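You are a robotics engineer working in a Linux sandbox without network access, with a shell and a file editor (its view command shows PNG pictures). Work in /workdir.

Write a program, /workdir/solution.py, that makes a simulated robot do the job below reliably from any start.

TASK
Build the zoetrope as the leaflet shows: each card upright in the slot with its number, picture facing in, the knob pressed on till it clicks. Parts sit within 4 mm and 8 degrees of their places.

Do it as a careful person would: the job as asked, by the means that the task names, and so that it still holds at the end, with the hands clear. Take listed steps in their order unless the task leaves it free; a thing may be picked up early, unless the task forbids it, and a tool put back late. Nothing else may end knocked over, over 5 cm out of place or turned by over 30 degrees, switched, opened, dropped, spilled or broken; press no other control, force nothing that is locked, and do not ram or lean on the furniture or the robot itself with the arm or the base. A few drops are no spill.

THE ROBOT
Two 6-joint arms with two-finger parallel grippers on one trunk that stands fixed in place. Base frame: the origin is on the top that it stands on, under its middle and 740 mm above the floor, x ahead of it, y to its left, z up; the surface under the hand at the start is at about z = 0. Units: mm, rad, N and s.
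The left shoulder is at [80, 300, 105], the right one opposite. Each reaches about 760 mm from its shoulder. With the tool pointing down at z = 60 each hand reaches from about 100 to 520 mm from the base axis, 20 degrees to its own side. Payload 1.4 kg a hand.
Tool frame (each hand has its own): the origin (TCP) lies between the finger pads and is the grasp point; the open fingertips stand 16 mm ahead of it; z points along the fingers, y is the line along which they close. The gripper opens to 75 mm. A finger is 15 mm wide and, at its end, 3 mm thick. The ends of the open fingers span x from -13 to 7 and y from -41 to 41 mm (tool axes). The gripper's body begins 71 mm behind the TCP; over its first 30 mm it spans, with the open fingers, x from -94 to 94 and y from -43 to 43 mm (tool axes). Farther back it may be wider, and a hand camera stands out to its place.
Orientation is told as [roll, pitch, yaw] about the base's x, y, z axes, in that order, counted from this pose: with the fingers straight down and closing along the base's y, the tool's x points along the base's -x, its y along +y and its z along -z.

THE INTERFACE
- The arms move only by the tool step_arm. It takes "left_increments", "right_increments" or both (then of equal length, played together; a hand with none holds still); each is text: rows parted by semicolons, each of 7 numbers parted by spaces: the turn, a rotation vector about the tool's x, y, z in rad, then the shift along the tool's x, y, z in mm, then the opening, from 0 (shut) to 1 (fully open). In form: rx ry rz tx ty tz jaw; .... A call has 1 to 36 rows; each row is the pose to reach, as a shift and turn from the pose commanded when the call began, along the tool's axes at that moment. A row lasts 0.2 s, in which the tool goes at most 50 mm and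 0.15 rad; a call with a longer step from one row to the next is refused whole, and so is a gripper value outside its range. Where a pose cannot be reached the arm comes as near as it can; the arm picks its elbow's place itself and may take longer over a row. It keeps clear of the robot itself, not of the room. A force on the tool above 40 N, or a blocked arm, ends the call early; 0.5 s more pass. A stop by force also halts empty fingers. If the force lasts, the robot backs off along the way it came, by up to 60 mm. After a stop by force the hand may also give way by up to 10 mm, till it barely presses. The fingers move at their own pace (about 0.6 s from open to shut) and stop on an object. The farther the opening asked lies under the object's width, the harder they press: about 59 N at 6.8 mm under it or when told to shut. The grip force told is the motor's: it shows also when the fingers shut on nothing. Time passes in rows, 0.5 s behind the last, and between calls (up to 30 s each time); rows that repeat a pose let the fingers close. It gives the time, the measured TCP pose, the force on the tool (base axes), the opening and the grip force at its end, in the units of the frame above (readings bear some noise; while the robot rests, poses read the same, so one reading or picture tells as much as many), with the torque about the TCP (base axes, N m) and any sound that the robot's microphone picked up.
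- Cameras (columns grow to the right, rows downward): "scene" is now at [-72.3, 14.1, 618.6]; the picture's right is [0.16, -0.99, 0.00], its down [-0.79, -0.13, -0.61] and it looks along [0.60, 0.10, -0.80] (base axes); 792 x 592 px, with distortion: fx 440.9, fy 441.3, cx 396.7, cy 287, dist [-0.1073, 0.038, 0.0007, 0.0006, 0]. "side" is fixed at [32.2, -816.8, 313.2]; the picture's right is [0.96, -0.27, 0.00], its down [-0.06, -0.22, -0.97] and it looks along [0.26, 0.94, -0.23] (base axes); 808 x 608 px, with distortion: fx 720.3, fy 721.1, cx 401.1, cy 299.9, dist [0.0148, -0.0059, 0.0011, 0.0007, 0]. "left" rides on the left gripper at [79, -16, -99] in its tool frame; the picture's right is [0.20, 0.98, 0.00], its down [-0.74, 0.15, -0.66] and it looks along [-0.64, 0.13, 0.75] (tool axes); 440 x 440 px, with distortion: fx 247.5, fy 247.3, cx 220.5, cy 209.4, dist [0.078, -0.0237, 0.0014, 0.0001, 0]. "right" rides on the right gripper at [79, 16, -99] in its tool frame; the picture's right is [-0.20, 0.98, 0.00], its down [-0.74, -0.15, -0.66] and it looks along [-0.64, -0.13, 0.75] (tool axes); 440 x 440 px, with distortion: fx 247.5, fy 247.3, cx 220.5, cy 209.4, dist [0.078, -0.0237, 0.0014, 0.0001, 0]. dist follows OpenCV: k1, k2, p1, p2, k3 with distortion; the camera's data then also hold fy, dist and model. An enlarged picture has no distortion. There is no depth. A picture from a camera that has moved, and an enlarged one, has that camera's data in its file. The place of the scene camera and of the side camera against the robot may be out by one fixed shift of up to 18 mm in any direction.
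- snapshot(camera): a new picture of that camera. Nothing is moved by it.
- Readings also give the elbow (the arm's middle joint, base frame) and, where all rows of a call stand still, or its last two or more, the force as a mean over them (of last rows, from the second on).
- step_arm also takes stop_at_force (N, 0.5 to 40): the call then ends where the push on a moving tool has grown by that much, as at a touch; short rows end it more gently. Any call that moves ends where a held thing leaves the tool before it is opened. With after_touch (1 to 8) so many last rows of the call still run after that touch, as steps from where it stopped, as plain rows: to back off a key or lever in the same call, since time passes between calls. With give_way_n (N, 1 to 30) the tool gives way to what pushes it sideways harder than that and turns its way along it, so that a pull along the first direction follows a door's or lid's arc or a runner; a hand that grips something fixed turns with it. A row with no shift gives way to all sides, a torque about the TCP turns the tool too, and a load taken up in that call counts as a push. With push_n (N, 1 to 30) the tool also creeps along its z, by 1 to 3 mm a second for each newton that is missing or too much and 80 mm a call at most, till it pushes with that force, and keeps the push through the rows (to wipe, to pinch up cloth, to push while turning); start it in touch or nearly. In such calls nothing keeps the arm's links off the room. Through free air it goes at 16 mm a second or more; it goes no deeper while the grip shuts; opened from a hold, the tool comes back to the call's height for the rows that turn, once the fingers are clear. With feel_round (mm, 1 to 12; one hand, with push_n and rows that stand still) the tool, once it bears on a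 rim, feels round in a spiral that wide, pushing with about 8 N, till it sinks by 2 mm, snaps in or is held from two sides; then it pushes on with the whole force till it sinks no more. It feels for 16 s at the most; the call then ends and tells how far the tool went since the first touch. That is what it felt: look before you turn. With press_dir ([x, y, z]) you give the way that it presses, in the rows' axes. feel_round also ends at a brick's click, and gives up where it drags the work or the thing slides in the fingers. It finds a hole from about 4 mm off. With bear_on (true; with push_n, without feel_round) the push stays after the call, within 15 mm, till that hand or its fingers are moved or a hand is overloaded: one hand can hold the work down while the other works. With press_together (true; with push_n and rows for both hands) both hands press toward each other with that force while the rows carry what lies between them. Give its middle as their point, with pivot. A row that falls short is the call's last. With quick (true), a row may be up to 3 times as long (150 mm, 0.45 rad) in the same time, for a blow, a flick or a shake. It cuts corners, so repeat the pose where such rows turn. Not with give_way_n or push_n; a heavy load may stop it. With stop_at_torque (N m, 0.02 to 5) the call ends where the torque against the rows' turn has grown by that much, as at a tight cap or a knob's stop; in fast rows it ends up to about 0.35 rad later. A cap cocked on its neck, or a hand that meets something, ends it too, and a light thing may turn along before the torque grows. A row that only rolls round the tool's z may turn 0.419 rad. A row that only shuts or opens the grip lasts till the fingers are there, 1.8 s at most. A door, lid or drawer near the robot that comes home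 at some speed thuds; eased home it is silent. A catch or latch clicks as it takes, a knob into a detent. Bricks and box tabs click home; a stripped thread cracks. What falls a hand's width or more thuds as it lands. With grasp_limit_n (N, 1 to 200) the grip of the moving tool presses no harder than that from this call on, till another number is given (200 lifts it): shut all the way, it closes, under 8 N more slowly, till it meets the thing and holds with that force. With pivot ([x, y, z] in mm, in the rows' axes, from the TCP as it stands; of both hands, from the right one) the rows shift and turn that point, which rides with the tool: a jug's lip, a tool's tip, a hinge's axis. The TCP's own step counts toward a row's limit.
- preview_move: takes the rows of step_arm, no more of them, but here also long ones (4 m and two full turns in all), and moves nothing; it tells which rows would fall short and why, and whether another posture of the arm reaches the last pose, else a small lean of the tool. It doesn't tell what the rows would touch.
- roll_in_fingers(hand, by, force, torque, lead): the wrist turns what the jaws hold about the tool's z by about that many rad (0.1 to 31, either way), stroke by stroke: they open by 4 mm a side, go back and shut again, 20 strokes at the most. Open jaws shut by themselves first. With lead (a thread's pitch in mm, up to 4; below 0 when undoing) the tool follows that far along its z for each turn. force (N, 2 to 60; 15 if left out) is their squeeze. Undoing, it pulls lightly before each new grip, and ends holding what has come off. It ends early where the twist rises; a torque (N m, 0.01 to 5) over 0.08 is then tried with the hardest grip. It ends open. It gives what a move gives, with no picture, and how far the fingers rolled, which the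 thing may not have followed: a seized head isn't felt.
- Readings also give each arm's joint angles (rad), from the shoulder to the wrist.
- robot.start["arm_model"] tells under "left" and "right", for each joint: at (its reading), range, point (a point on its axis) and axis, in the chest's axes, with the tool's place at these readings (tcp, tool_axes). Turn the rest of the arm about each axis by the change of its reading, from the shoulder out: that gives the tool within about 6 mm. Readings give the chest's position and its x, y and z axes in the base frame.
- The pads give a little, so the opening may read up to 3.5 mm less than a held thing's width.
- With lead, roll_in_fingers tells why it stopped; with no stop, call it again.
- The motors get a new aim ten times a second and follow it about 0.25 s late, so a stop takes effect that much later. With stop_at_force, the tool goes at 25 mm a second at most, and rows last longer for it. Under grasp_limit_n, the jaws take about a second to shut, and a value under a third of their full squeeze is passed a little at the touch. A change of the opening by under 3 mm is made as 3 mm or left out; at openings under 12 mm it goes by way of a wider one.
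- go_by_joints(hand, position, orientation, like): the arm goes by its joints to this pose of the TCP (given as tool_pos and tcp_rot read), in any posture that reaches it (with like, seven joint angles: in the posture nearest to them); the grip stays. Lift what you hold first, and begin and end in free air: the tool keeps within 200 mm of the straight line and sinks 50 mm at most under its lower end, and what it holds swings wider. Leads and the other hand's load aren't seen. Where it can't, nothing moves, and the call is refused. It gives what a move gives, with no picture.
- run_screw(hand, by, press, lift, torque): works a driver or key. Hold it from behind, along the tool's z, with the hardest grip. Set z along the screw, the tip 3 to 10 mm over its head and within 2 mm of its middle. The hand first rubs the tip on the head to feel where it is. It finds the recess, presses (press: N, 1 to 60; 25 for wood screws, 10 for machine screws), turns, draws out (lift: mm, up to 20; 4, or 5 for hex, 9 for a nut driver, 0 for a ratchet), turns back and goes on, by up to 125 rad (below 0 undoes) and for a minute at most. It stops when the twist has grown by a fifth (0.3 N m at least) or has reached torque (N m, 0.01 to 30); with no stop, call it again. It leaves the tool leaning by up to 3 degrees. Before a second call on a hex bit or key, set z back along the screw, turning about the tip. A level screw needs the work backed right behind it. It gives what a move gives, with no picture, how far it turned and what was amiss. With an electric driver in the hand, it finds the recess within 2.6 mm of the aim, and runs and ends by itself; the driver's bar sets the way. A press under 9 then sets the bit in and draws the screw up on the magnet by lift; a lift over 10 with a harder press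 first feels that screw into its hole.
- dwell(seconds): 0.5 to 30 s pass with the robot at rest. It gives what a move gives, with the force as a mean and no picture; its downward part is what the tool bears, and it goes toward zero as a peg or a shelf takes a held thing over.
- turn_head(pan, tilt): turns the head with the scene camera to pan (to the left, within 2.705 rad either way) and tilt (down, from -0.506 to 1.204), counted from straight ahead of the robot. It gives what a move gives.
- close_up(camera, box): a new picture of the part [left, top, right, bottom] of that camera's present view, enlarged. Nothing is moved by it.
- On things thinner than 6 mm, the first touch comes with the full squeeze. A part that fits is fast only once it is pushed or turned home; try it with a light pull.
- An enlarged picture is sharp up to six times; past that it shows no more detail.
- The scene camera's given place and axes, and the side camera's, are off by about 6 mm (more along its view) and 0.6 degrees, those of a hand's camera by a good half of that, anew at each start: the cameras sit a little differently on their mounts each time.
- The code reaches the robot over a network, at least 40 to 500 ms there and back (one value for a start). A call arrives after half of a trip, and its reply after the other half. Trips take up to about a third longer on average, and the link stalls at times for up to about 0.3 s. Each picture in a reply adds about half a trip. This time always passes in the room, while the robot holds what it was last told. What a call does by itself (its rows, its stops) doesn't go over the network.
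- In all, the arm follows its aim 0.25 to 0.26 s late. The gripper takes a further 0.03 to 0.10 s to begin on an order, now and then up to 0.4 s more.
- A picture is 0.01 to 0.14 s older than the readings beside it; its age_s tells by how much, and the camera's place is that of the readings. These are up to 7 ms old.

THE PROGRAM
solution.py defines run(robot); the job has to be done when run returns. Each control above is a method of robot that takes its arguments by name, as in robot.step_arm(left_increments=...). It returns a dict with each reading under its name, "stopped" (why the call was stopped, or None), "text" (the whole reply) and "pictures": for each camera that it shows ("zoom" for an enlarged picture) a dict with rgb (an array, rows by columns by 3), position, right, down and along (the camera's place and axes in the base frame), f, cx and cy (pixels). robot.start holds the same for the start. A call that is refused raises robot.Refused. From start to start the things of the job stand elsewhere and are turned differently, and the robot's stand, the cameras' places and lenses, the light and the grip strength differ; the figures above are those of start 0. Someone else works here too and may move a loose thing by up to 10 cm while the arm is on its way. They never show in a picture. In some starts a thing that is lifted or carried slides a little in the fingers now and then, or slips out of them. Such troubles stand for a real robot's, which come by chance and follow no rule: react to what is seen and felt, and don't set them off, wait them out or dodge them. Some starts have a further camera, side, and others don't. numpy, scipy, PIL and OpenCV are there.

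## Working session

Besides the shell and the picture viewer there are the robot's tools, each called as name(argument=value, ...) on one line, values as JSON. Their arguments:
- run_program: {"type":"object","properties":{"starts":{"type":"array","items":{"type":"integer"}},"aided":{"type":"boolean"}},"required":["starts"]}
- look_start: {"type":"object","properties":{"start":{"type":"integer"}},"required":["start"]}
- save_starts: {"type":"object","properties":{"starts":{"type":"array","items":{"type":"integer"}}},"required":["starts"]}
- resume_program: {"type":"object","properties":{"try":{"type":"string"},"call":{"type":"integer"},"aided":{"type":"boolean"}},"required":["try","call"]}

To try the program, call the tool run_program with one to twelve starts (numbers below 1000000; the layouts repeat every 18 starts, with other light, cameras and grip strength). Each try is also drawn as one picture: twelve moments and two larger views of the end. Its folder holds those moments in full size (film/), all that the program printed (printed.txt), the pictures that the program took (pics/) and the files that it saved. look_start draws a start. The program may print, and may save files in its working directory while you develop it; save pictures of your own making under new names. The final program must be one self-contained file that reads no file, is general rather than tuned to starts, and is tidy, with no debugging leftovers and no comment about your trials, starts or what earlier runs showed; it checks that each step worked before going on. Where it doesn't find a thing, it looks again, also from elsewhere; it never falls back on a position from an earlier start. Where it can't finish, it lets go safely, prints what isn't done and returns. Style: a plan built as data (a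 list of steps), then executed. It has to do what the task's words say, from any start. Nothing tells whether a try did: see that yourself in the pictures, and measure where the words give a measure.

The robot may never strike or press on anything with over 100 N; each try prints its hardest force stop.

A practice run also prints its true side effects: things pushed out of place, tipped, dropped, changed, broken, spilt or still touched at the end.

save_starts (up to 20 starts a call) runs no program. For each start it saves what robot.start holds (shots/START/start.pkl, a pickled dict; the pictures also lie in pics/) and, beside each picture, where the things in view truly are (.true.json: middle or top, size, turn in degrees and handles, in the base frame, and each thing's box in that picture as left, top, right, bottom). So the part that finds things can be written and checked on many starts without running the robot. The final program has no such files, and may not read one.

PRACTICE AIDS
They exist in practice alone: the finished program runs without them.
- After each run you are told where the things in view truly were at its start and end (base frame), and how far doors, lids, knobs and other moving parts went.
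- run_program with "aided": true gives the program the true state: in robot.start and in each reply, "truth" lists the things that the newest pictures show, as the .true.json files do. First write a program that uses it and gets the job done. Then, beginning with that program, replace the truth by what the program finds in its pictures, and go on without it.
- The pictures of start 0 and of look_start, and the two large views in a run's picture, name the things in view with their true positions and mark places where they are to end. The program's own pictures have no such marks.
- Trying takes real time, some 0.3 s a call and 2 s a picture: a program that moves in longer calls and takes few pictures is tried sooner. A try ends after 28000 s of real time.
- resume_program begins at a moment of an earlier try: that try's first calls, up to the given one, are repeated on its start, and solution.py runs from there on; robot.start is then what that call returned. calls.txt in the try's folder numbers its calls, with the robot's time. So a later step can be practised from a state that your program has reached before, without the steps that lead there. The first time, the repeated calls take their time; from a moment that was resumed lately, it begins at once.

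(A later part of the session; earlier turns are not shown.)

```bash
cd /workdir && cat src/e_belief* src/f_rig* src/g_eyes*
```

```text
# ---------------------------------------------------------------- what is known of where things are

def doubt_of(turn, shift):
    """A pose's covariance from the deviations of its turn (rad) and shift (mm), each one number or three."""
    return np.diag(np.concatenate([np.broadcast_to(turn, 3), np.broadcast_to(shift, 3)]).astype(float) ** 2)


class Belief:
    """A tree of frames with one joint covariance of their errors (a Kalman filter).

    An arm is the chain foot, joints (with unknown offsets), wrist, hand. The hand's own link stands for play, and is
    forgotten as the arm moves.
    """
    PLAY, DRIFT = doubt_of(0.004, 0.7), doubt_of(0.007, 2.5)

    def __init__(self):
        self.parent, self.place, self.rows, self.shape = {}, {}, {}, {}
        self.joints, self.offsets = {}, {}
        self.P = np.zeros((0, 0))

    def put(self, name, parent, T, doubt=doubt_of(0, 0), shape=None):
        if name not in self.rows:
            self.rows[name] = slice(len(self.P), len(self.P) + 6)
            self.P = np.pad(self.P, (0, 6))
        self.P[self.rows[name]] = self.P[:, self.rows[name]] = 0
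        self.parent[name], self.place[name] = parent, T
        self.loosen(name, doubt)
        if shape:
            self.shape[name] = shape

    def put_arm(self, side, q, mount):
        self.joints[side], self.offsets[side] = q, np.zeros(6)
        self.put(side + " foot", None, frame(None, FOOT[side]), doubt_of(0.008, 3))
        self.put(side + " joints", side + " foot", None, doubt_of(0.02, 0.03))
        self.put(side + " wrist", side + " joints", frame(), doubt_of(0.03, 6))
        self.put(side, side + " wrist", frame(), self.PLAY)
        self.put(side + " camera", side, mount, doubt_of(0.005, (2.5, 2.5, 4.5)))

    def loosen(self, name, doubt):
        self.P[self.rows[name], self.rows[name]] += doubt

    def shift(self, name, move, doubt=0):
        """Moves a frame along its own axes."""
        rows, A = self.rows[name], adjoint(inv(move))
        self.place[name] = self.place[name] @ move
        self.P[rows] = A @ self.P[rows]
        self.P[:, rows] = self.P[:, rows] @ A.T
        self.loosen(name, doubt)

    def moved(self, side, q):
        way, self.joints[side] = norm(q - self.joints[side]), q
        kept = math.exp(-way / 0.12)
        self.P[self.rows[side]] *= kept
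        self.P[:, self.rows[side]] *= kept
        self.place[side] = blend(frame(), self.place[side], kept)
        self.loosen(side, self.PLAY * (1 - kept ** 2))
        self.loosen(side + " wrist", self.DRIFT * min(way, 1.5) * min(3 * way, 1))

    def link(self, name):
        if self.place[name] is not None:
            return self.place[name]
        side = name.split()[0]
        return frame(None, -FOOT[side]) @ forward(side, self.joints[side] + self.offsets[side])

    def at(self, name):
        return frame() if name is None else self.at(self.parent[name]) @ self.link(name)

    def rates(self, name):
        """How a frame moves, in its own axes, with each error of the state."""
        if name is None:
            return np.zeros((6, len(self.P)))
        J, own = adjoint(inv(self.link(name))) @ self.rates(self.parent[name]), np.eye(6)
        if self.place[name] is None:
            side = name.split()[0]
            q = self.joints[side] + self.offsets[side]
            steps = [inv(forward(side, q)) @ forward(side, q + 1e-5 * axis) for axis in own]
            own = np.array([[S[2, 1], S[0, 2], S[1, 0], *S[:3, 3]] for S in steps]).T / 1e-5
        J[:, self.rows[name]] += own
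        return J

    def between(self, base, name):
        T = inv(self.at(base)) @ self.at(name)
        return T, self.rates(name) - adjoint(inv(T)) @ self.rates(base)

    def deviation(self, base, name):
        """How far (mm) a frame's origin may well be from where it is thought to be against another."""
        J = self.between(base, name)[1][3:]
        return math.sqrt(max(np.linalg.eigvalsh(J @ self.P @ J.T)[-1], 0))

    def attach(self, name, parent):
        self.place[name], J = self.between(parent, name)
        self.parent[name] = parent
        self.P[self.rows[name]] = J @ self.P
        self.P[:, self.rows[name]] = self.P @ J.T

    def learn(self, J, information, pull, noise):
        gain = self.P @ J.T @ np.linalg.inv(np.eye(6) + information @ (J @ self.P @ J.T + noise))
        self.P = self.P - gain @ information @ (J @ self.P)
        self.P = (self.P + self.P.T) / 2
        change = gain @ pull
        for name, rows in self.rows.items():
            if self.place[name] is None:
                self.offsets[name.split()[0]] += change[rows]
            else:
                self.place[name] = self.place[name] @ twisted(change[rows])

    def joints_for(self, side, T):
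        """The joint readings at which a hand truly is at T, or None."""
        tool = self.place[side + " wrist"] @ self.place[side]
        q = inverse(side, frame(None, FOOT[side]) @ inv(self.place[side + " foot"]) @ T @ inv(tool))
        return None if q is None else q - self.offsets[side]


# ---------------------------------------------------------------- moving

PARKED = {side: frame(tool_axes(1.35 * s, 0.6), (120, 560 * s, 260)) for side, s in SIDES.items()}


class Trouble(Exception):
    """Something did not go as it should."""


def joint_margin(q):
    return -1.0 if q is None else float(min((q - Q_LOW).min(), (Q_HIGH - q).min()))


def stride(A, B):
    """The length of a move in mm, a turn counting by its arc at 330 mm."""
    step = inv(A) @ B
    return max(norm(step[:3, 3]), 330 * norm(rotvec(step[:3, :3])))


def paced(side, path, pace):
    """A joint path cut into rows of at most `pace` mm, with a gentle start and end."""
    poses = [forward(side, q) for q in path]
    way = np.cumsum([0] + [stride(A, B) / pace + 1e-6 for A, B in zip(poses, poses[1:])])
    speeds = np.ones(math.ceil(way[-1]) + 1)
    speeds[[0, -1]] = 0.5
    return np.array([np.interp(np.cumsum(speeds) / speeds.sum() * way[-1], way, joint) for joint in np.transpose(path)]).T


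def drawn_back(side, q, level, back):
    """A posture like q, with the hand at least at a height and nearer to the shoulder."""
    T = forward(side, q)
    T = raised(T, max(0, level - T[2, 3]))
    for pull in range(back, 400, 30):
        new = inverse(side, frame(None, -pull * rot(EZ * q[0])[:, 0]) @ T)
        if new is not None:
            return np.clip(new, Q_LOW + 0.03, Q_HIGH - 0.03)
    return q


def gap(bodies, cloud, least=40.0):
    for T, shape in bodies:
        X = cloud - apply(T, shape.middle)
        X = apply(inv(T), cloud[dots(X, X) < (shape.radius + max(least, 0)) ** 2])
        if len(X):
            least = min(least, *(solid.distance(X).min() for solid in shape.solids))
    return least


class Arm:
    """One arm's last orders and readings, and what its joints lag by."""

    def __init__(self, side):
        self.side, self.camera, self.held = side, camera_shape(side), None
        self.aim, self.in_step, self.jaw, self.width = None, False, FULL_OPENING, FULL_OPENING
        self.sag, self.friction = np.zeros(6), np.array([1.5, 3.5, 3.5, 9, 7, 8]) / 1000

    def row(self, T):
        step = inv(self.aim) @ T
        return " ".join(f"{v:.5f}" for v in (*rotvec(step[:3, :3]), *step[:3, 3], self.jaw / FULL_OPENING))


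class Rig:
    """The robot's arms and cameras, tied to the belief."""

    def __init__(self, robot):
        self.robot, self.belief, self.lenses, self.heard = robot, Belief(), {}, ""
        self.arms = {side: Arm(side) for side in SIDES}
        self.at = self.belief.at
        for camera in CAMERAS:
            picture = robot.start["pictures"].get(camera) or robot.snapshot(camera=camera)["pictures"][camera]
            self.lenses[camera] = (*lens_of(picture), np.array(picture["rgb"].shape[1::-1]))
            if camera in SIDES:
                pose = pose_of(camera, robot.start)
                self.belief.put_arm(camera, inverse(camera, pose), inv(pose) @ camera_frame(picture))
                self.arms[camera].aim = pose
            else:
                self.belief.put("mast", None, frame(), doubt_of(0, 9))
                self.belief.put("head", "mast", camera_frame(picture))
                self.belief.put("scene camera", "head", frame(), doubt_of(0.012, (5, 5, 8)))
        self.read(robot.start)

    def read(self, reply):
        self.reply = reply
        self.heard += str(reply.get("heard", ""))
        for side, arm in self.arms.items():
            q = inverse(side, pose_of(side, reply))
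            self.belief.moved(side, joints_of(side, reply) if q is None else q)
            arm.width = reply[side + "_width"]

    def holder(self, name):
        return next((side for side, arm in self.arms.items() if arm.held == name), None)

    def empty_hands(self):
        return [side for side, arm in self.arms.items() if not arm.held]

    # Room

    def arm_bodies(self, side, q=None, width=None):
        """Hand, camera, wrist, forearm, upper arm and base, as (frame, shape)."""
        belief, arm = self.belief, self.arms[side]
        *points, T = links(side, (belief.joints[side] if q is None else q) + belief.offsets[side])
        foot = belief.place[side + " foot"] @ frame(None, -FOOT[side])
        hand = foot @ T @ belief.place[side + " wrist"] @ belief.place[side]
        limbs = [(foot @ pointing(a, b), shape) for a, b, shape in zip(points, points[1:], LINKS)]
        fingers = hand_shape(round(arm.width if width is None else width, 1))
        return [(hand, fingers), (hand, arm.camera), *limbs[::-1], (frame(None, FOOT[side] * (1, 1, 0)), ARM_BASE)]

    def things(self, but=()):
        return [(self.at(name), shape) for name, shape in self.belief.shape.items() if name not in but]

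    def obstacles(self, but=(), arm=None):
        bodies = self.things(but) + (self.arm_bodies(arm) if arm else [])
        return np.vstack([apply(T, shape.cloud) for T, shape in bodies])

    def floor(self, X, margin=0.0):
        if "board" not in self.belief.shape:
            return np.zeros(np.shape(X)[:-1])
        board = self.at("board")
        over = (np.abs(apply(inv(board), X)[..., :2]) < BOARD_HALF + margin).all(-1)
        return board[2, 3] - BOARD_THICK * ~over

    def headroom(self, bodies, margin=1.5):
        X = np.vstack([apply(T, shape.cloud) for T, shape in bodies])
        return float((X[:, 2] - self.floor(X, margin)).min())

    def own_room(self, side, q, width):
        """How much nearer the robot would let a hand come to its own body."""
        shoulder, elbow, wrist, cross, T = links(side, q)
        own = np.vstack([MAST.cloud, ARM_BASE.cloud + FOOT[side] * (1, 1, 0), rod(shoulder, elbow, 30, 12)])
        hand = [(T, hand_shape(round(width, 1))), (T, self.arms[side].camera), (pointing(wrist, cross), LINKS[2])]
        across = gap(hand, ARM_BASE.cloud + FOOT[other(side)] * (1, 1, 0), 100) - 55
        return min(gap(hand, own, 60) - 18, across, gap([(pointing(elbow, wrist), LINKS[1])], MAST.cloud, 85) - 40)

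    def room(self, side, q, cloud, width):
        """The clearance of an arm and its load in a posture."""
        bodies, held = self.arm_bodies(side, q, width)[:4], self.arms[side].held
        if held:
            bodies.append((bodies[0][0] @ self.belief.place[held], self.belief.shape[held]))
        return min(gap(bodies, cloud), self.headroom(bodies), 2 * self.own_room(side, q, width))

    # Moving

    def take_aim(self, side, rise=0.0):
        """Orders a pose outright, since rows count from the last order, which is unknown at first and after a stop."""
        q = self.belief.joints[side]
        T = forward(side, drawn_back(side, q, forward(side, q)[2, 3] + rise, 0))
        angles = Rotation.from_matrix(T[:3, :3] @ DOWN).as_euler("xyz")
        self.read(self.robot.go_by_joints(hand=side, position=T[:3, 3].tolist(), orientation=angles.tolist()))
        self.arms[side].aim, self.arms[side].in_step = T, True

    def drive(self, side, path, pace=34.0, jaw=None, free=True, rest=None, press=0.0, start=None):
        """Follows a joint path, making up for the joints' friction, lateness and load; at its end it may press down (N)."""
        arm, way, poses = self.arms[side], np.zeros(6), []
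        arm.jaw = arm.jaw if jaw is None or arm.held else jaw
        start = self.belief.joints[side] if start is None else start
        rows = paced(side, [start, *path], pace)
        rest = (3 if pace > 10 else 1) if rest is None else rest
        rows = np.vstack([start, rows] + [rows[-1]] * (rest + 1))
        weight = PARTS[arm.held].weight if arm.held else 0.0
        for before, q, after in zip(rows, rows[1:], rows[2:]):
            way = np.clip(way + (q - before) / 0.0008, -1, 1)
            load = give(side, q, PAD, EZ * (weight - press * (q == before).all()))
            aim = q + arm.sag + arm.friction * way + LATENESS * (after - before) / 2 + load
            poses.append(forward(side, np.clip(aim, Q_LOW, Q_HIGH)))
        self.send(side, poses)
        if free:
            miss = np.clip(rows[-1] - self.belief.joints[side], -0.008, 0.008) * (np.abs(way) == 1)
            arm.sag += 0.3 * miss
            arm.friction = np.clip(arm.friction + 0.12 * miss * way, 0, 0.03)

    def send(self, side, poses, **options):
        arm, rows = self.arms[side], []
        for A, B in zip([arm.aim, *poses], poses):
            n = math.ceil(stride(A, B) / 48 + 1e-6)
            rows += [blend(A, B, (k + 1) / n) for k in range(n)]
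        while rows:
            call, rows = rows[:36], rows[36:]
            self.read(self.robot.step_arm(**{side + "_increments": "; ".join(map(arm.row, call))}, **options))
            arm.aim = call[-1]
            if self.reply["stopped"] or "out of reach" in self.reply["text"]:
                arm.aim, arm.in_step = pose_of(side, self.reply), False
                raise Trouble(f"the {side} arm stopped: {self.reply['stopped'] or 'out of reach'}")

    def grip(self, side, jaw, **options):
        arm = self.arms[side]
        arm.jaw = jaw
        self.send(side, [arm.aim] * 2, **options)

    def line(self, side, *goals, **options):
        """Takes the hand along straight lines through true poses."""
        poses, path = (self.at(side), *goals), []
        for A, B in zip(poses, poses[1:]):
            n = math.ceil(stride(A, B) / 8 + 0.01)
            path += [self.belief.joints_for(side, blend(A, B, (k + 1) / n)) for k in range(n)]
        if min(map(joint_margin, path)) < -0.05:
            raise Trouble(f"the {side} arm can't reach")
        self.drive(side, path, **options)

    def route(self, side, goal, jaw):
        """The shortest of some joint paths, rising ever higher, that keeps clear of everything."""
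        start, arm = self.belief.joints[side], self.arms[side]
        cloud, width = self.obstacles([arm.held], other(side)), arm.width if jaw is None or arm.held else jaw
        ends = [(forward(side, q)[:3, 3], self.room(side, q, cloud, width)) for q in (start, goal)]

        def clear(q, margin):
            p = forward(side, q)[:3, 3]
            return self.room(side, q, cloud, width) > min(margin, *(room - 3 + margin * math.dist(p, end) / 200 for end, room in ends))

        top = max(end[2] for end, _ in ends)
        detours = sorted(product((0, 40, 90, 150, 220), (0, 70, 150)), key=sum)
        for margin, (rise, back) in product((25, 12), [(-1000, 0), *detours, *product((-60, -130), (0, -60))]):
            stops = [start, drawn_back(side, start, top + rise, back), drawn_back(side, goal, top + rise, back), goal]
            path = [q for a, b in zip(stops, stops[1:]) for q in np.linspace(a, b, math.ceil(norm(b - a) / 0.05) + 1)[1:]]
            if all(clear(q, margin) for q in path[2::4] + path):
                return path + [goal]
        return None

    def travel(self, side, T, jaw=None, **options):
        goal = self.belief.joints_for(side, T)
        if joint_margin(goal) < -0.1:
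            raise Trouble(f"the {side} arm can't reach")
        goal = np.clip(goal, Q_LOW + 0.02, Q_HIGH - 0.02)
        path = self.route(side, goal, jaw)
        if not path and T is not PARKED[side]:
            self.park(other(side))
            path = self.route(side, goal, jaw)
        if not path:
            raise Trouble(f"the {side} arm has no clear way")
        self.drive(side, path, jaw=jaw, **options)

    def park(self, side, **options):
        if stride(PARKED[side], self.at(side)) > 40:
            self.travel(side, PARKED[side], **options)


# ---------------------------------------------------------------- keeping known things in sight

class Eyes(Rig):
    """Takes pictures and corrects the belief by the outlines that they show."""

    def picture(self, camera, X=None, margin=0.0):
        """A new view, enlarged to hold the points X with a margin (mm) where that pays."""
        K, dist, size = self.lenses[camera]
        if X is not None:
            Y = apply(inv(self.at(camera + " camera")), X)
            depth = np.maximum(Y[:, 2:], 30)
            xy = np.clip(np.vstack([(Y[:, :2] + s * margin) / depth for s in (-1, 1)]), -1.1, 1.1)
            uv = cv2.projectPoints(np.insert(xy, 2, 1, axis=1), np.zeros(3), np.zeros(3), K, dist)[0][:, 0].clip(0, size)
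            half = size * max(1 / 6, (np.ptp(uv, axis=0) / size).max()) / 2
            if half[0] < 0.45 * size[0]:
                middle = np.clip((uv.min(0) + uv.max(0)) / 2, half, size - half)
                box = [int(v) for v in (*(middle - half), *(middle + half))]
                return View(self.robot.close_up(camera=camera, box=box)["pictures"]["zoom"], camera)
        return View(self.robot.snapshot(camera=camera)["pictures"][camera], camera)

    def screens(self, camera, name=None):
        """All that may hide a thing from a camera, as (frame in the camera's, shape, margin)."""
        screens = [(T, body, 1.0) for T, body in self.things((name, "board"))]
        for side in SIDES:
            hand, *rest = self.arm_bodies(side)
            screens += [(*hand, 1.0 if side in (camera, self.belief.parent.get(name)) else 4.0)] * (name != side)
            screens += [(*body, 4.0) for body in rest[2 * (side == camera):]]
        eye = inv(self.at(camera + " camera"))
        return [(eye @ T, body, grow) for T, body, grow in screens]

    def visibility(self, camera, name, shape):
        """A function that tells which points of a thing, at a pose in the camera's frame, nothing else hides."""
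        screens = self.screens(camera, name)
        middles = np.array([apply(T, body.middle) for T, body, _ in screens])
        radii = np.array([body.radius + grow + shape.radius for _, body, grow in screens])

        def visible(M, P):
            aim, seen = apply(M, shape.middle), np.ones(len(P), bool)
            apart = np.linalg.norm(middles - np.clip(middles @ aim / (aim @ aim), 0, 1)[:, None] * aim, axis=1)
            for T, body, grow in (screens[k] for k in np.flatnonzero(apart < radii)):
                X, eye = apply(inv(T) @ M, P), inv(T)[:3, 3]
                for solid in body.solids:
                    seen &= ~solid.hides(X, eye, grow)
            return seen
        return visible

    def in_view(self, view, name):
        """The share of a thing that a view should show."""
        M, shape = self.belief.between(view.camera + " camera", name)[0], self.belief.shape[name]
        return (view.shows(view.pixels(apply(M, shape.cloud))) & self.visibility(view.camera, name, shape)(M, shape.cloud)).mean()

    def match(self, view, name, shape, guesses=(np.eye(4),), slack=0):
        """The best match of a thing's outline from some guessed moves of it, with that guess and the match's noise."""
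        M, J = self.belief.between(view.camera + " camera", name)
        visible, options = self.visibility(view.camera, name, shape), []

        def outline(pose):
            edges = shape.outline(inv(pose)[:3, 3])
            seen = visible(pose, edges[0])
            return [column[seen] for column in edges]

        for guess in guesses:
            eye, size = inv(M @ guess)[:3, 3], min(shape.radius, 80)
            far, A, rates = math.dist(eye, shape.middle), adjoint(pointing(shape.middle, eye)), adjoint(inv(guess)) @ J
            noise = A @ doubt_of(0.002 + 0.12 / size, (0.08 + far / 4000, 0.08 + far / 4000, 0.2 + 0.14 * far / size)) @ A.T
            found = match_outline(view, M @ guess, rates @ self.belief.P @ rates.T + noise + slack, outline)
            if found and found.count >= 16 and found.surprise < 40:
                options.append((found, guess, noise))
        return max(options, key=lambda option: option[0].merit, default=(None, None, None))

    def adopt(self, view, name, found, guess, noise, slack=0):
        self.belief.shift(name, guess, slack)
        self.belief.learn(self.belief.between(view.camera + " camera", name)[1], found.information, found.pull, noise)

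    def slippage(self, name):
        """The doubt that a slide between the pads leaves about a held part."""
        A = adjoint(inv(self.belief.place[name]) @ frame(None, PAD))
        return A @ doubt_of((0.02, 0.07, 0.02), (4, 0.4, 4)) @ A.T

    def leeway(self, name):
        """How a part may have moved unnoticed: some guesses, and the doubt about each."""
        parent = self.belief.parent[name]
        if parent in SIDES:
            pads = inv(self.belief.place[name]) @ frame(None, PAD)
            return [pads @ frame(rot(EY * turn)) @ inv(pads) for turn in (0, -0.15, 0.15, -0.33, 0.33)], 1.5 * self.slippage(name)
        if parent == "stand":
            return [frame()], doubt_of((0.02, 0.02, 0.03), (0.5, 0.5, 8))
        if parent == "disc":
            return [frame(rot(EX * turn)) for turn in (0, -0.2, 0.2)], doubt_of(0.06, (1, 2, 5))
        return [frame()], doubt_of(0.05, (8, 8, 2))

    def sight(self, view, name, least=0.36):
        """Corrects the belief by a thing's outline in a view; False if that isn't there."""
        shape = hand_shape(self.arms[name].width) if name in SIDES else self.belief.shape[name]
        found, guess, noise = self.match(view, name, shape)
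        slack, others = 0, []
        if found and shape.pattern:
            turn, fit = pattern_turn(view, found.M, shape.pattern, self.visibility(view.camera, name, shape))
            turn = wrap(turn, PARTS[name].period)
            if fit > 0.5 and abs(turn) > 0.025:
                others.append(([spun(turn + found.step[2])], doubt_of((0, 0, 0.03), 0), 0.0))
        held_afar = name not in CARDS and self.belief.parent[name] in SIDES.keys() - {view.camera}
        fits = found and found.score > (0.55 if shape.pattern else 0.7) and found.surprise < 14
        if name in PARTS and name != "stand" and not held_afar and not fits:
            others.append((*self.leeway(name), 0.1))
        for guesses, doubt, lead in others:
            second, *rest = self.match(view, name, shape, guesses, doubt)
            plain = second and second.count > (70 if name in CARDS else 40) and second.closure > 0.45
            if plain and second.merit - lead > max(0.4, found.merit if found else 0):
                found, (guess, noise), slack = second, rest, doubt
        if not found or found.score < least:
            return False
        self.adopt(view, name, found, guess, noise, slack)
        return True

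    def view_of(self, camera, *names, frame_by=None):
        X = np.vstack([apply(self.at(name), self.belief.shape[name].cloud) for name in names]) if frame_by is None else frame_by
        return self.picture(camera, X, 8 + 3 * max(self.belief.deviation(camera + " camera", name) for name in names))

    def look(self, camera, *names, frame_by=None):
        """Takes one picture of some things and gives the names of those that it shows."""
        view = self.view_of(camera, *names, frame_by=frame_by)
        return [name for name in names if self.sight(view, name)]
```

```bash
cd /workdir && cat src/g_find* src/h_plan*
```

```text
# ---------------------------------------------------------------- finding things

CELL = 2.5
TABLE = np.stack(np.meshgrid(np.arange(-20, 700, CELL), np.arange(-800, 800, CELL), 0.0, indexing="ij"), -1)[:, :, 0]


def likeness(tones, colour):
    low, high = np.transpose(colour)
    return np.clip(np.minimum(tones - low, high - tones) / 0.1 + 0.5, 0, 1).prod(-1)


def nearness(X, point):
    return 1 / (1 + dots(X - point, X - point) / 250 ** 2)


def mark_of(name):
    """The middle of a part's coloured patch."""
    return EZ * 14 if name in ("stand", *CARDS) else PARTS[name].shape.middle


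def other_way_up(name):
    return frame(rot(EX * math.pi), EZ * PARTS[name].height)


def attitudes(name, fallen):
    """Groups of ways in which a part may lie, the likeliest group first, each with its doubt (rad)."""
    around = [rot(EZ * k * math.pi / 6) for k in range(12)]
    if name in CARDS:
        upright = around if fallen else [around[0], around[1], around[-1]], (0.01, 0.03, 0.2)
        flat = [rot(EY * s * math.pi / 2) for s in (-1, 1)]
        leaning = [rot(axis * angle) @ R for axis in (EX, EY) for angle in (-1.15, -0.55, 0.55, 1.15) for R in flat]
        return [upright] + [([turn @ R for turn in around for R in group], doubt) for group, doubt in ((flat, (0.2, 0.1, 0.1)), (leaning, 0.2))] * fallen
    if PARTS[name].patch > 50:
        return [([np.eye(3)], (0.003, 0.003, 0.02))] + [([np.eye(3)], (0.12, 0.12, 0.02))] * (name != "stand")
    aslant = [turn @ rot(EY * 0.5) for turn in around[::2]]
    lying = [turn @ rot(EY * (math.pi / 2 if PARTS[name].reversible else 1.25)) for turn in around]
    return [([np.eye(3)], 0.015), (aslant + lying + [rot(EX * math.pi)], (0.22, 0.22, 0.01))]


def read_card(view, M):
    """The name of the card at M by the number on its face, or None if that isn't plain."""
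    y, z = np.meshgrid(np.arange(-14.5, 14.6, 0.33), np.arange(-8.3, 8.4, 0.33))
    face = sample(view.blurred(0.8), view.pixels(apply(M, np.stack([0 * y - 1.5, -y, z + 52.5], -1)))).mean(-1)
    inks = (inked(numeral(n, 13.3), np.stack([y, z], -1)[4:-4, 4:-4]) for n in NUMBERS)
    fits = [float(cv2.matchTemplate(-face, ink, cv2.TM_CCOEFF_NORMED).max()) for ink in inks]
    return CARDS[np.argmax(fits)] if max(fits) > max(0.7, sorted(fits)[-2] + 0.04) else None


def upside_down(view, M):
    """Whether the card at M has its top at the other end; on either face the top is where the white is."""
    ends = (block([0], np.arange(-11, 11, 0.5), np.arange(z, z + 15, 0.5)) for z in (4, CARD_HEIGHT - 19))
    low, high = (np.percentile(sample(view.blurred(0.8), view.pixels(apply(M, X)))[:, 0], 90) for X in ends)
    return low > high


class Finder(Eyes):
    """Finds things by their colour in a wide view, and then by their outline in an enlarged one."""

    def __init__(self, robot):
        super().__init__(robot)
        self.last_seen = {}

    def viewpoint(self, side, point, heading, dip, far):
        """The pose in which a hand's camera looks at a point, just past the fingertips."""
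        R = tool_axes(heading, math.pi / 2 - dip - 0.8)
        sight = rot(EZ * heading) @ rot(EY * dip) @ EX
        return frame(R, point - far * sight - R @ self.belief.place[side + " camera"][:3, 3])

    def face(self, pan, dip=0.95):
        if math.dist((pan, dip), self.reply["head pan, tilt"]) > 0.2:
            self.read(self.robot.turn_head(pan=pan, tilt=dip))
            self.belief.place["head"] = camera_frame(self.robot.snapshot(camera="scene")["pictures"]["scene"])
            self.belief.loosen("scene camera", doubt_of(0.012, 3))

    def chart(self, camera):
        """A wide view, its colours against the table's, and the mask of what nothing known covers."""
        view = self.picture(camera)
        for name in ("stand", "board"):
            if name in self.belief.shape:
                self.sight(view, name, 0.6)
        free = np.ones(view.rgb.shape[:2], np.uint8)
        flat = [PEG] + [PARTS[name].shape for name in ("disc", "ring") if self.last_seen.keys() - {"disc", "ring"}]
        for T, shape, _ in self.screens(camera):
            for Y in (apply(T, solid.corners) for solid in shape.solids):
                if Y[:, 2].max() > 20 and shape not in flat:
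                    cv2.fillConvexPoly(free, cv2.convexHull(view.pixels(Y[Y[:, 2] > 20]).astype(np.int32)), 0)
        free = cv2.erode(free * (view.rgb.max(-1) > 0), np.ones((3, 3)))
        logs = np.log(view.blurred(0.8) + 4) @ np.array([[0, 1, 0], [1, -1, 1], [0, 0, -1]], np.float32)
        X = TABLE[8:-60:4, 140:-140:4]
        uv = view.pixels(apply(inv(self.at(camera + " camera")), X))
        tones = sample(logs, uv) - BOARD_TONE * (self.floor(X) > self.floor(TABLE[0, 0]))[..., None]
        bare = view.shows(uv) & (sample(free, uv) > 0)
        return view, logs - np.median(tones[bare] if bare.any() else logs.reshape(-1, 3), 0).astype(np.float32), free

    def vantages(self):
        """Poses in which a hand's camera overlooks the table, each with how well it sees the table's points."""
        cloud, X = self.obstacles(), TABLE[::8, ::8]
        for side, heading, roll in product(SIDES, np.linspace(-1.2, 1.2, 7), (0, -1.7, 1.7)):
            K, _, size = self.lenses[side]
            for reach, lean in ((200, 0.2), (330, 0.5)):
                T = frame(tool_axes(heading, lean) @ rot(EZ * roll), FOOT[side] + rot(EZ * heading) @ (reach, 0, 80))
                q = self.belief.joints_for(side, T)
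                if joint_margin(q) > 0.05 and self.room(side, q, cloud, FULL_OPENING) > 30:
                    Y = apply(inv(T @ self.belief.place[side + " camera"]), X)
                    uv = (Y @ K.T)[..., :2] / np.maximum(Y[..., 2:], 1e-3) / size
                    yield side, T, ((uv > 0.1) & (uv < (0.9, 0.4))).all(-1) / (1 + (dots(Y, Y) / 450 ** 2) ** 2)

    def charts(self, near):
        """Charts from ever other places: the head, the head with the arms aside, the hands, and the head turned."""
        yield self.chart("scene")
        for side in SIDES:
            self.park(side)
        self.face(bearing(near))
        view, _, free = chart = self.chart("scene")
        yield chart
        X, vantages = TABLE[::8, ::8], list(self.vantages())
        uv = view.pixels(apply(inv(self.at("scene camera")), X))
        wanted = nearness(X, near) ** 2 * (1 - 0.85 * view.shows(uv) * sample(free, uv))
        for _ in range(7 if vantages else 0):
            side, T, seen = max(vantages, key=lambda vantage: (vantage[2] * wanted).sum())
            wanted *= 1 - 0.95 * seen
            with suppress(Trouble):
                self.travel(side, T, FULL_OPENING)
                yield self.chart(side)
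        for side in SIDES:
            self.park(side)
            self.face(0.7 * SIDES[side])
            yield self.chart("scene")

    def expected(self, name):
        """Where to begin looking for a thing."""
        if "board" not in self.belief.shape:
            return EX * 350
        return self.last_seen.get(name, apply(self.at("board"), (0, -250, 0) if name in CARDS else (-100, 150, 0)))

    def spots(self, chart, name, count):
        """The places where a chart shows patches of a thing's colour and size, best first."""
        (view, tones, free), part = chart, PARTS[name]
        like = likeness(tones, part.colour)
        if name == "washer":
            like *= np.clip(cv2.morphologyEx(tones[..., 0] - tones[..., 2], cv2.MORPH_TOPHAT, np.ones((19, 19))) / 0.2, 0, 1)
        if name in CARDS and name in self.last_seen:
            like = np.maximum(like, likeness(tones, BLACKISH))
        eye = self.at(view.camera + " camera")
        X = TABLE + EZ * (self.floor(TABLE[0, 0]) + 18)
        uv = view.pixels(apply(inv(eye), X))
        like = sample((like * free).astype(np.float32), uv) * view.shows(uv)
        inner, outer = (2 * round(width / CELL / 2) + 1 for width in (part.patch, part.patch + 50))
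        within = cv2.blur(like, (inner, inner))
        about = (cv2.blur(like, (outer, outer)) * outer ** 2 - within * inner ** 2) / (outer ** 2 - inner ** 2)
        worth = cv2.GaussianBlur(within - 1.3 * about, (0, 0), inner / 6)
        worth *= 0.5 + 0.5 * nearness(X, self.expected(name))
        places = []
        while len(places) < count and worth.max() > 0.04:
            row, column = np.unravel_index(worth.argmax(), worth.shape)
            places.append(X[row, column])
            cv2.circle(worth, (int(column), int(row)), inner // 2 + 8, 0, -1)
        return places

    def ground(self, point, margin=0.0):
        """The height of what a fallen part would lie on."""
        if self.belief.parent.get("disc") == "stand" and math.dist(point[:2], self.at("disc")[:2, 3]) < 74 + margin:
            return self.at("disc")[2, 3] + DISC_TOP
        return self.floor(point, margin)

    def lay(self, name, R, spot, eye):
        """The pose of a part that lies in a given attitude on the line of sight through a spot."""
        X = (PARTS[name].shape.cloud - mark_of(name)) @ R.T
        low = X[:, 2].min()
        for level in (self.ground(spot, 1000), self.floor(spot, 1000), self.floor(spot, -1000)):
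            spot = eye + (spot - eye) * (level - low - eye[2]) / (spot - eye)[2]
            if self.ground(spot + X[X[:, 2] < low + 1].mean(0)) >= level:
                break
        return frame(R, spot - R @ mark_of(name))

    def examine(self, camera, name, spot):
        """Tries to find a thing at a spot in an enlarged view. Gives how well it fits (0..1), its pose and the view."""
        part, belief, eye = PARTS[name], self.belief, self.at(camera + " camera")
        view = self.picture(camera, apply(self.lay(name, np.eye(3), spot, eye[:3, 3]), part.shape.cloud), 35 + 25 * (name in self.last_seen))
        best, visible = (0.0, None, view), self.visibility(camera, name, part.shape)
        for group, turn in attitudes(name, name in self.last_seen):
            poses = [self.lay(name, R, spot, eye[:3, 3]) for R in group]
            belief.put(name, camera + " camera", inv(eye) @ poses[0])
            doubt = doubt_of(turn, (4 + part.patch / 12 + 6 * (name in CARDS and name in self.last_seen),) * 2 + (3 if len(group) < 4 else 6,))
            found = self.match(view, name, part.shape, [inv(poses[0]) @ T for T in poses], doubt)[0]
            fit = 1.0
            for _ in range(2 if part.shape.pattern else 0):
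                if found:
                    angle, fit = pattern_turn(view, found.M, part.shape.pattern, visible)
                    belief.put(name, camera + " camera", found.M @ spun(angle))
                    found = self.match(view, name, part.shape, slack=doubt_of(turn, 2))[0]
            if found and fit > 0.5 and found.count > 40 and min(found.merit, found.closure) > best[0] + 0.05:
                best = (min(found.merit, found.closure), eye @ found.M, view)
            if best[0] > 0.8 and not part.shape.pattern:
                break
        return best

    def settle(self, name, T, view):
        """Enters a thing that was found at T into the belief."""
        if name in CARDS and name in self.last_seen and upside_down(view, inv(self.at(view.camera + " camera")) @ T):
            T = T @ other_way_up(name)
        shape, R, eye = PARTS[name].shape, T[:3, :3], self.at(view.camera + " camera")[:3, 3]
        askew = np.cross(R @ np.round(R[2] ** 5), EZ)
        level = np.abs(R[2]).max() > math.cos(0.06)
        laid = self.lay(name, rot(askew) @ R if level else R, apply(T, mark_of(name)), eye)
        middle = apply(laid, shape.middle)
        propped = name in self.last_seen and view.camera != "scene" and T[2, 3] > laid[2, 3] + 4
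        sure = level and name != "washer" and not propped and self.ground(middle, 12) == self.floor(middle, -12)
        lean, A = 0.01 + 0.02 * (name in CARDS) if level else 2 / shape.radius, adjoint(frame(laid[:3, :3].T))
        doubt = A @ doubt_of((lean, lean, 0.05), (5, 5, 0.3 if sure else 5)) @ A.T
        self.belief.put(name, "board", inv(self.at("board")) @ (T if propped else laid), doubt, shape)
        self.sight(view, name)
        if middle[2] > self.ground(middle) > self.floor(middle):
            self.belief.attach(name, "disc")

    def search(self, name, charts):
        for chart in charts:
            best = (0.0,)
            for spot in self.spots(chart, name, 5):
                best = max(best, self.examine(chart[0].camera, name, spot), key=lambda option: option[0])
                if best[0] > (0.45 if name == "disc" else 0.72):
                    return best[1:]
            if best[0] > 0.55:
                return best[1:]
        raise Trouble(f"the {name} is nowhere to be seen")

    def look_closer(self, name):
        """Makes sure from close by of how a fallen part lies."""
        point, cloud = apply(self.at(name), mark_of(name)), self.obstacles(["board"])
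        poses = [(side, self.viewpoint(side, point, bearing(point - FOOT[side]) + turn, dip, far))
                 for side, turn, dip, far in product(self.empty_hands(), (-0.6, 0, 0.6), (0.8, 1.1), (250, 310))]
        side, T = min(poses, key=lambda pose: self.strain(*pose, FULL_OPENING, cloud))
        self.travel(side, T, FULL_OPENING)
        self.look(side, "stand", "board")
        if not self.sight(self.view_of(side, name), name, 0.7):
            score, T, view = self.examine(side, name, apply(self.at(name), mark_of(name)))
            if score < 0.5:
                del self.belief.shape[name]
                raise Trouble(f"the {name} doesn't show from close by")
            self.settle(name, T, view)
            self.look("scene", name)

    def find(self, name, *first):
        """Looks for a loose part afresh, in the charts given and then from elsewhere."""
        self.belief.shape.pop(name, None)
        self.settle(name, *self.search(name, chain(first, self.charts(self.expected(name)))))
        if name in self.last_seen and tilt(self.at(name)) > 0.2 and not PARTS[name].shape.pattern:
            self.look_closer(name)
        self.last_seen.pop(name, None)
        self.face(bearing(self.at("stand")[:3, 3]))

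    def find_board(self):
        belief = self.belief
        T, view = self.search("stand", self.charts(self.expected("stand")))
        belief.put("board", None, frame(None, (*T[:2, 3], BOARD_THICK)), doubt_of((0.002, 0.002, 0.06), (15, 15, 2)), BOARD)
        belief.put("stand", "board", frame(), doubt_of(0.002, (3, 3, 0.2)), PARTS["stand"].shape)
        self.sight(view, "stand")
        self.face(bearing(T[:3, 3]))
        if "board" not in self.look("scene", "stand", "board"):
            raise Trouble("the board's edges don't show")
        self.find_leaflet()
        for k, place in enumerate(PEG_PLACES):
            belief.put(f"peg {k}", "board", frame(None, place), shape=PEG)

    def find_leaflet(self):
        """Finds the leaflet behind the board by its print, so that the arms keep clear of it."""
        view = self.picture("scene")
        y, z = np.meshgrid(np.arange(-450, 451, 2.0), np.arange(20, 220, 2.0))
        uv = view.pixels(apply(self.belief.between("scene camera", "board")[0], np.stack([175 + 0.56 * z, y, z - 10], -1)))
        texture = (np.abs(np.diff(sample(view.blurred(0.8), uv)[..., 1], axis=0)) * view.shows(uv)[1:]).mean(0)
        middle = y[0, np.convolve(texture, np.ones(200), "same").argmax()]
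        self.belief.put("leaflet", "board", frame(None, EY * middle), shape=LEAFLET)

    def find_cards(self):
        """Finds the twelve cards and reads their numbers."""
        missing = list(CARDS)
        for name in CARDS:
            self.belief.shape.pop(name, None)
            self.belief.shape.pop("holder of " + name, None)
        for chart in self.charts(self.expected(CARDS[0])):
            for spot in self.spots(chart, missing[0], len(missing) + 4):
                score, T, view = self.examine(chart[0].camera, missing[0], spot)
                name = read_card(view, inv(self.at(view.camera + " camera")) @ T) if score > 0.5 else None
                if name in missing:
                    self.settle(name, T, view)
                    self.belief.put("holder of " + name, "board", self.belief.place[name], shape=HOLDER)
                    missing.remove(name)
                if not missing:
                    return
        raise Trouble(f"{', '.join(missing)} nowhere to be seen")


# ---------------------------------------------------------------- choosing grasps

LEANS = np.radians([-30, -20, -10, 0, 10, 15, 20, 25, 30, 35, 40, 45, 55, 60, 65, 75, 90, 105, 120])
ROUND = [spun(k * math.pi / 12) for k in range(24)]
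BACK = frame(None, -40 * EZ)


@dataclass
class Grasp:
    name: str
    side: str
    tool: np.ndarray            # the hand's frame in the part's
    goal: np.ndarray = None     # where the part is taken to
    cost: float = 0.0
    turned_over: bool = False
    by_edges: bool = False

    @property
    def width(self):
        return CARD_WIDTH if self.by_edges else PARTS[self.name].width

    @property
    def opening(self):
        return self.width + (9 if self.by_edges else 15)


def cheapest(grasps):
    return min((grasp for grasp in grasps if grasp.cost < math.inf), key=lambda grasp: grasp.cost, default=None)


def grip_frame(height, lean):
    R = tool_axes(0, lean)
    return frame(R, EZ * height - R @ PAD)


def low_grasps(name, side):
    """Grasps of a card's lower end, which leave its top free for the other hand."""
    for turn, angle in product(ROUND[6::12], np.radians(range(90, 271, 15))):
        yield Grasp(name, side, turn @ grip_frame(13, angle))
    for turn, s, lean, height in product(ROUND[::12], (-1, 1), np.radians(range(-60, 61, 12)), (8, 16, 24)):
        tool = grip_frame(height, s * math.pi / 2 + lean)
        beyond = (s * apply(tool, FINGERTIP)[:, 0]).max() - CARD_THICK / 2
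        yield Grasp(name, side, turn @ frame(None, -s * beyond * EX) @ tool, cost=3 + 8 * lean ** 2 + abs(height - 14) / 10, by_edges=True)


def free_length(name, tool):
    """How far over a held part's foot the spindle may reach without meeting the hand."""
    heights = np.arange(0, 150, 2.0)
    X = apply(inv(tool), np.outer(heights, EZ))
    return heights[np.min([solid.distance(X) for solid in hand_shape(PARTS[name].width).solids], 0) < 6].min(initial=150)


class Planner(Finder):
    """Chooses hands, grasps and places to put things."""

    def __init__(self, robot):
        super().__init__(robot)
        self.failed_grasps = []

    def spindle_over(self, point):
        """How far the spindle reaches over a point; nothing unless the point is on its axis."""
        x, y, z = apply(inv(self.at("stand")), point)
        return max(SPINDLE_TIP - z, 0.0) if math.hypot(x, y) < 12 else 0.0

    def strain(self, side, T, width, cloud):
        """How awkward a pose is for a hand; infinite where it can't be taken."""
        q = self.belief.joints_for(side, T)
        if joint_margin(q) < 0.05 or q[2] < 0.6:
            return math.inf
        bodies = self.arm_bodies(side, q, width)[:4]
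        rooms = (gap(bodies, cloud, 20) - 1, self.own_room(side, q, width) / 4, self.headroom(bodies[1:]) / 3 - 2)
        if min(rooms) <= 0 or self.headroom(bodies[:1]) < -1.2:
            return math.inf
        posture = 0.15 / joint_margin(q) + 0.3 / (q[2] - 0.5) + 0.6 * q[4] ** 2 + 0.3 * q[5] ** 2
        return posture + sum(3 / room for room in rooms) + 0.5 * max(0.7 - self.headroom(bodies[:1], 5), 0)

    def rater(self, but=()):
        """A function for the strain of a grasp with its part at a pose and on the way down to it; it remembers its answers."""
        cloud, known = self.obstacles(("board", *but)), {}

        def rate(grasp, pose, rise):
            T = pose @ grasp.tool
            key = (grasp.side, rise, (T[:3].round(2) + 0.0).tobytes())
            if key not in known:
                known[key] = self.strain(grasp.side, raised(T, rise), grasp.opening, cloud)
                if known[key] < math.inf:
                    known[key] += self.strain(grasp.side, T, grasp.opening, cloud)
            return known[key]
        return rate

    def cost_to_take(self, grasp, pose, rate):
        T = pose @ grasp.tool
        if T[2, 2] > -0.6:
            return math.inf
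        failed = [F for side, F in self.failed_grasps if side == grasp.side and math.dist(T[:3, 3], F[:3, 3]) < 40]
        return grasp.cost + rate(grasp, pose, 40) + 25 * T[2, 1] ** 2 + sum(2 + 3 * (stride(T, F) < 60) for F in failed)

    def best_goal(self, grasp, goals, rate):
        """The cost of the easiest of a held part's allowed end poses, and that pose."""
        spindle = self.spindle_over(goals[0][:3, 3])
        drop = max(4.0, spindle - free_length(grasp.name, grasp.tool)) if spindle else 0.0
        rise = round(spindle - drop + 20) if spindle else 35
        return min(((rate(grasp, raised(goal, drop), rise) + drop / 15, goal) for goal in goals), key=lambda option: option[0])

    def choose(self, name, goals, start=None, rate=None):
        """The best grasp by which a part gets to one of the goals, or None. A held part has only its present grasp."""
        part, grasps, ends = PARTS[name], [], {}
        rate = rate or self.rater([name])
        if self.holder(name):
            grasp = Grasp(name, self.holder(name), inv(self.belief.place[name]))
            grasp.cost, grasp.goal = self.best_goal(grasp, goals, rate)
            return cheapest([grasp] * int(name not in CARDS or apply(grasp.tool, PAD)[2] > 35))
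        start = self.at(name) if start is None else start
        for side, over, lean, turn in product(self.empty_hands(), {False, part.reversible}, LEANS, ROUND[6::12] if name in CARDS else ROUND):
            grasp = Grasp(name, side, turn @ grip_frame(part.grip, lean), cost=2 * lean ** 2, turned_over=over)
            grasp.cost = self.cost_to_take(grasp, start @ other_way_up(name) if over else start, rate)
            if grasp.cost < math.inf:
                key = (side, lean) if len(goals) == len(ROUND) else len(ends)
                if key not in ends:
                    cost, goal = self.best_goal(grasp, goals, rate)
                    ends[key] = (cost, goal @ turn)
                grasps.append(replace(grasp, cost=grasp.cost + ends[key][0], goal=ends[key][1] @ inv(turn)))
        return cheapest(grasps)

    def choose_low(self, name):
        """The best grasp of a fallen card, to be handed on."""
        rate, pose = self.rater([name]), self.at(name)
        grasps = (grasp for side in self.empty_hands() for grasp in low_grasps(name, side))
        return cheapest(replace(grasp, cost=self.cost_to_take(grasp, pose, rate), goal=raised(pose, 60)) for grasp in grasps)

    def meeting(self, name, goals):
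        """How the other hand takes a held card so that it can bring it to one of the goals; the grasp's goal is where the hands meet."""
        giver, rate = self.holder(name), self.rater([name])
        given, taker = Grasp(name, giver, inv(self.belief.place[name]), by_edges=self.arms[giver].width > 20), other(giver)
        onward, takes, options = self.rater(CARDS), [], []
        fingers = np.vstack([apply(given.tool, shape.cloud) for shape in (hand_shape(given.opening), self.arms[giver].camera)])
        for turn, lean in product(ROUND[6::12], LEANS[:11]):
            take = Grasp(name, taker, turn @ grip_frame(PARTS[name].grip, lean))
            apart = gap([(take.tool, hand_shape(take.opening)), (take.tool, self.arms[taker].camera)], fingers)
            if apart > 8:
                takes.append(replace(take, cost=self.best_goal(take, goals, onward)[0] + 30 / apart))
        takes = sorted(takes, key=lambda take: take.cost)[:6]
        for point in block((230, 320), (-160, 0, 160), (170, 260)):
            risk = point[2] / 100 + 3 * (math.dist(point[:2], self.at("stand")[:2, 3]) < 150)
            for swing, lean, roll in product((-0.5, 0, 0.5), (0, 0.5, 1, 1.5), (-1.6, -0.8, 0, 0.8, 1.6)):
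                pose = frame(tool_axes(bearing(point - FOOT[giver]) + swing, lean) @ rot(EZ * roll), point) @ inv(given.tool)
                options += [replace(take, cost=take.cost + risk + rate(given, pose, 0) + rate(take, pose, 0), goal=pose)
                            for take in takes if joint_margin(self.belief.joints_for(taker, pose @ take.tool @ BACK)) > 0.15]
        for take in sorted((take for take in options if take.cost < math.inf), key=lambda take: take.cost):
            first, second = (self.arm_bodies(g.side, self.belief.joints_for(g.side, take.goal @ g.tool)) for g in (given, take))
            if min(gap(a[2:], np.vstack([apply(T, shape.cloud) for T, shape in b])) for a, b in ((first, second), (second, first))) > 35:
                return take
        return None

    def free_spots(self, name):
        """Some level places with room about them, in easy reach."""
        radius, X = PARTS[name].shape.radius, apply(self.at("board"), block(range(-240, 160, 20), range(-400, 401, 20), [0]))
        X = X[self.floor(X, radius + 15) == self.floor(X, -radius - 15)] * (1, 1, 0)
        room = cKDTree(self.obstacles([name, "board"])[:, :2]).query(X[:, :2])[0] - radius
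        reach = np.min([np.linalg.norm((X - foot)[:, :2], axis=1) for foot in FOOT.values()], 0)
        cost = 0.6 * np.abs(reach - 290) + 0.1 * np.linalg.norm(X - self.at(name)[:3, 3], axis=1) - np.minimum(room, 90)
        spots = []
        for k in np.argsort(cost):
            if len(spots) < 4 and room[k] > 20 and all(math.dist(X[k], spot) > 90 for spot in spots):
                spots.append(X[k])
        return spots

    def detour(self, name, goals):
        """A grasp that takes a part to a free spot, upright if it can be, from where it can be taken to a goal."""
        spots = self.free_spots(name)
        for spot in spots:
            upright = [raised(frame(None, spot), self.floor(spot)) @ turn for turn in ROUND]
            grasp = self.choose(name, upright)
            if grasp and self.choose(name, goals, upright[0]):
                return grasp
        for spot in spots:
            poses = [self.lay(name, (turn @ self.at(name))[:3, :3], spot, spot + 1000 * EZ) for turn in ROUND[::2]]
            grasps = [grasp for grasp in (self.choose(name, [T]) for T in poses) if grasp]
            options = [(grasp.cost + onward.cost, grasp) for grasp in grasps for onward in [self.choose(name, goals, grasp.goal)] if onward]
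            if options:
                return min(options, key=lambda option: option[0])[1]
        return None

    def watch_from(self, side, point, busy):
        """Puts a hand where its camera sees a point from beside the other hand, and is clear of its `busy` poses."""
        worker = other(side)
        postures = [q for q in (self.belief.joints_for(worker, T) for T in busy) if q is not None]
        postures += [(a + b) / 2 for a, b in zip(postures, postures[1:])]
        arm = np.vstack([apply(T, shape.cloud) for q in (None, *postures) for T, shape in self.arm_bodies(worker, q)])
        cloud, mount = self.obstacles(["board"]), self.belief.place[side + " camera"]
        own_view = bearing(point - apply(busy[-1], self.belief.place[worker + " camera"][:3, 3]))

        def cost(T):
            strain, sight = self.strain(side, T, FULL_OPENING, cloud), point - apply(T, mount[:3, 3])
            if strain == math.inf or not 0.95 < unit(sight) @ (T @ mount)[:3, 2]:
                return math.inf
            apart = gap(self.arm_bodies(side, self.belief.joints_for(side, T))[:4], arm, 100)
            angle = abs(wrap(bearing(sight) - own_view, math.pi))
            return strain / 2 + (100 / max(apart, 1)) ** 2 + 2 * (angle - 1.15) ** 2 + norm(sight) / 200 - 2 * unit(sight)[2]

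        outward = bearing(point - FOOT[side])
        poses = [self.viewpoint(side, point, outward + turn, dip, far)
                 for turn, dip, far in product((-0.6, -0.3, 0, 0.3, 0.6), (0.35, 0.55), (290, 350, 420))]
        best = min(poses, key=cost)
        if cost(best) > 14:
            self.park(side)
        elif cost(self.at(side)) > cost(best) + 0.8 or math.dist(self.at(side + " camera")[:3, 3], point) < 260:
            self.travel(side, best, FULL_OPENING)
```

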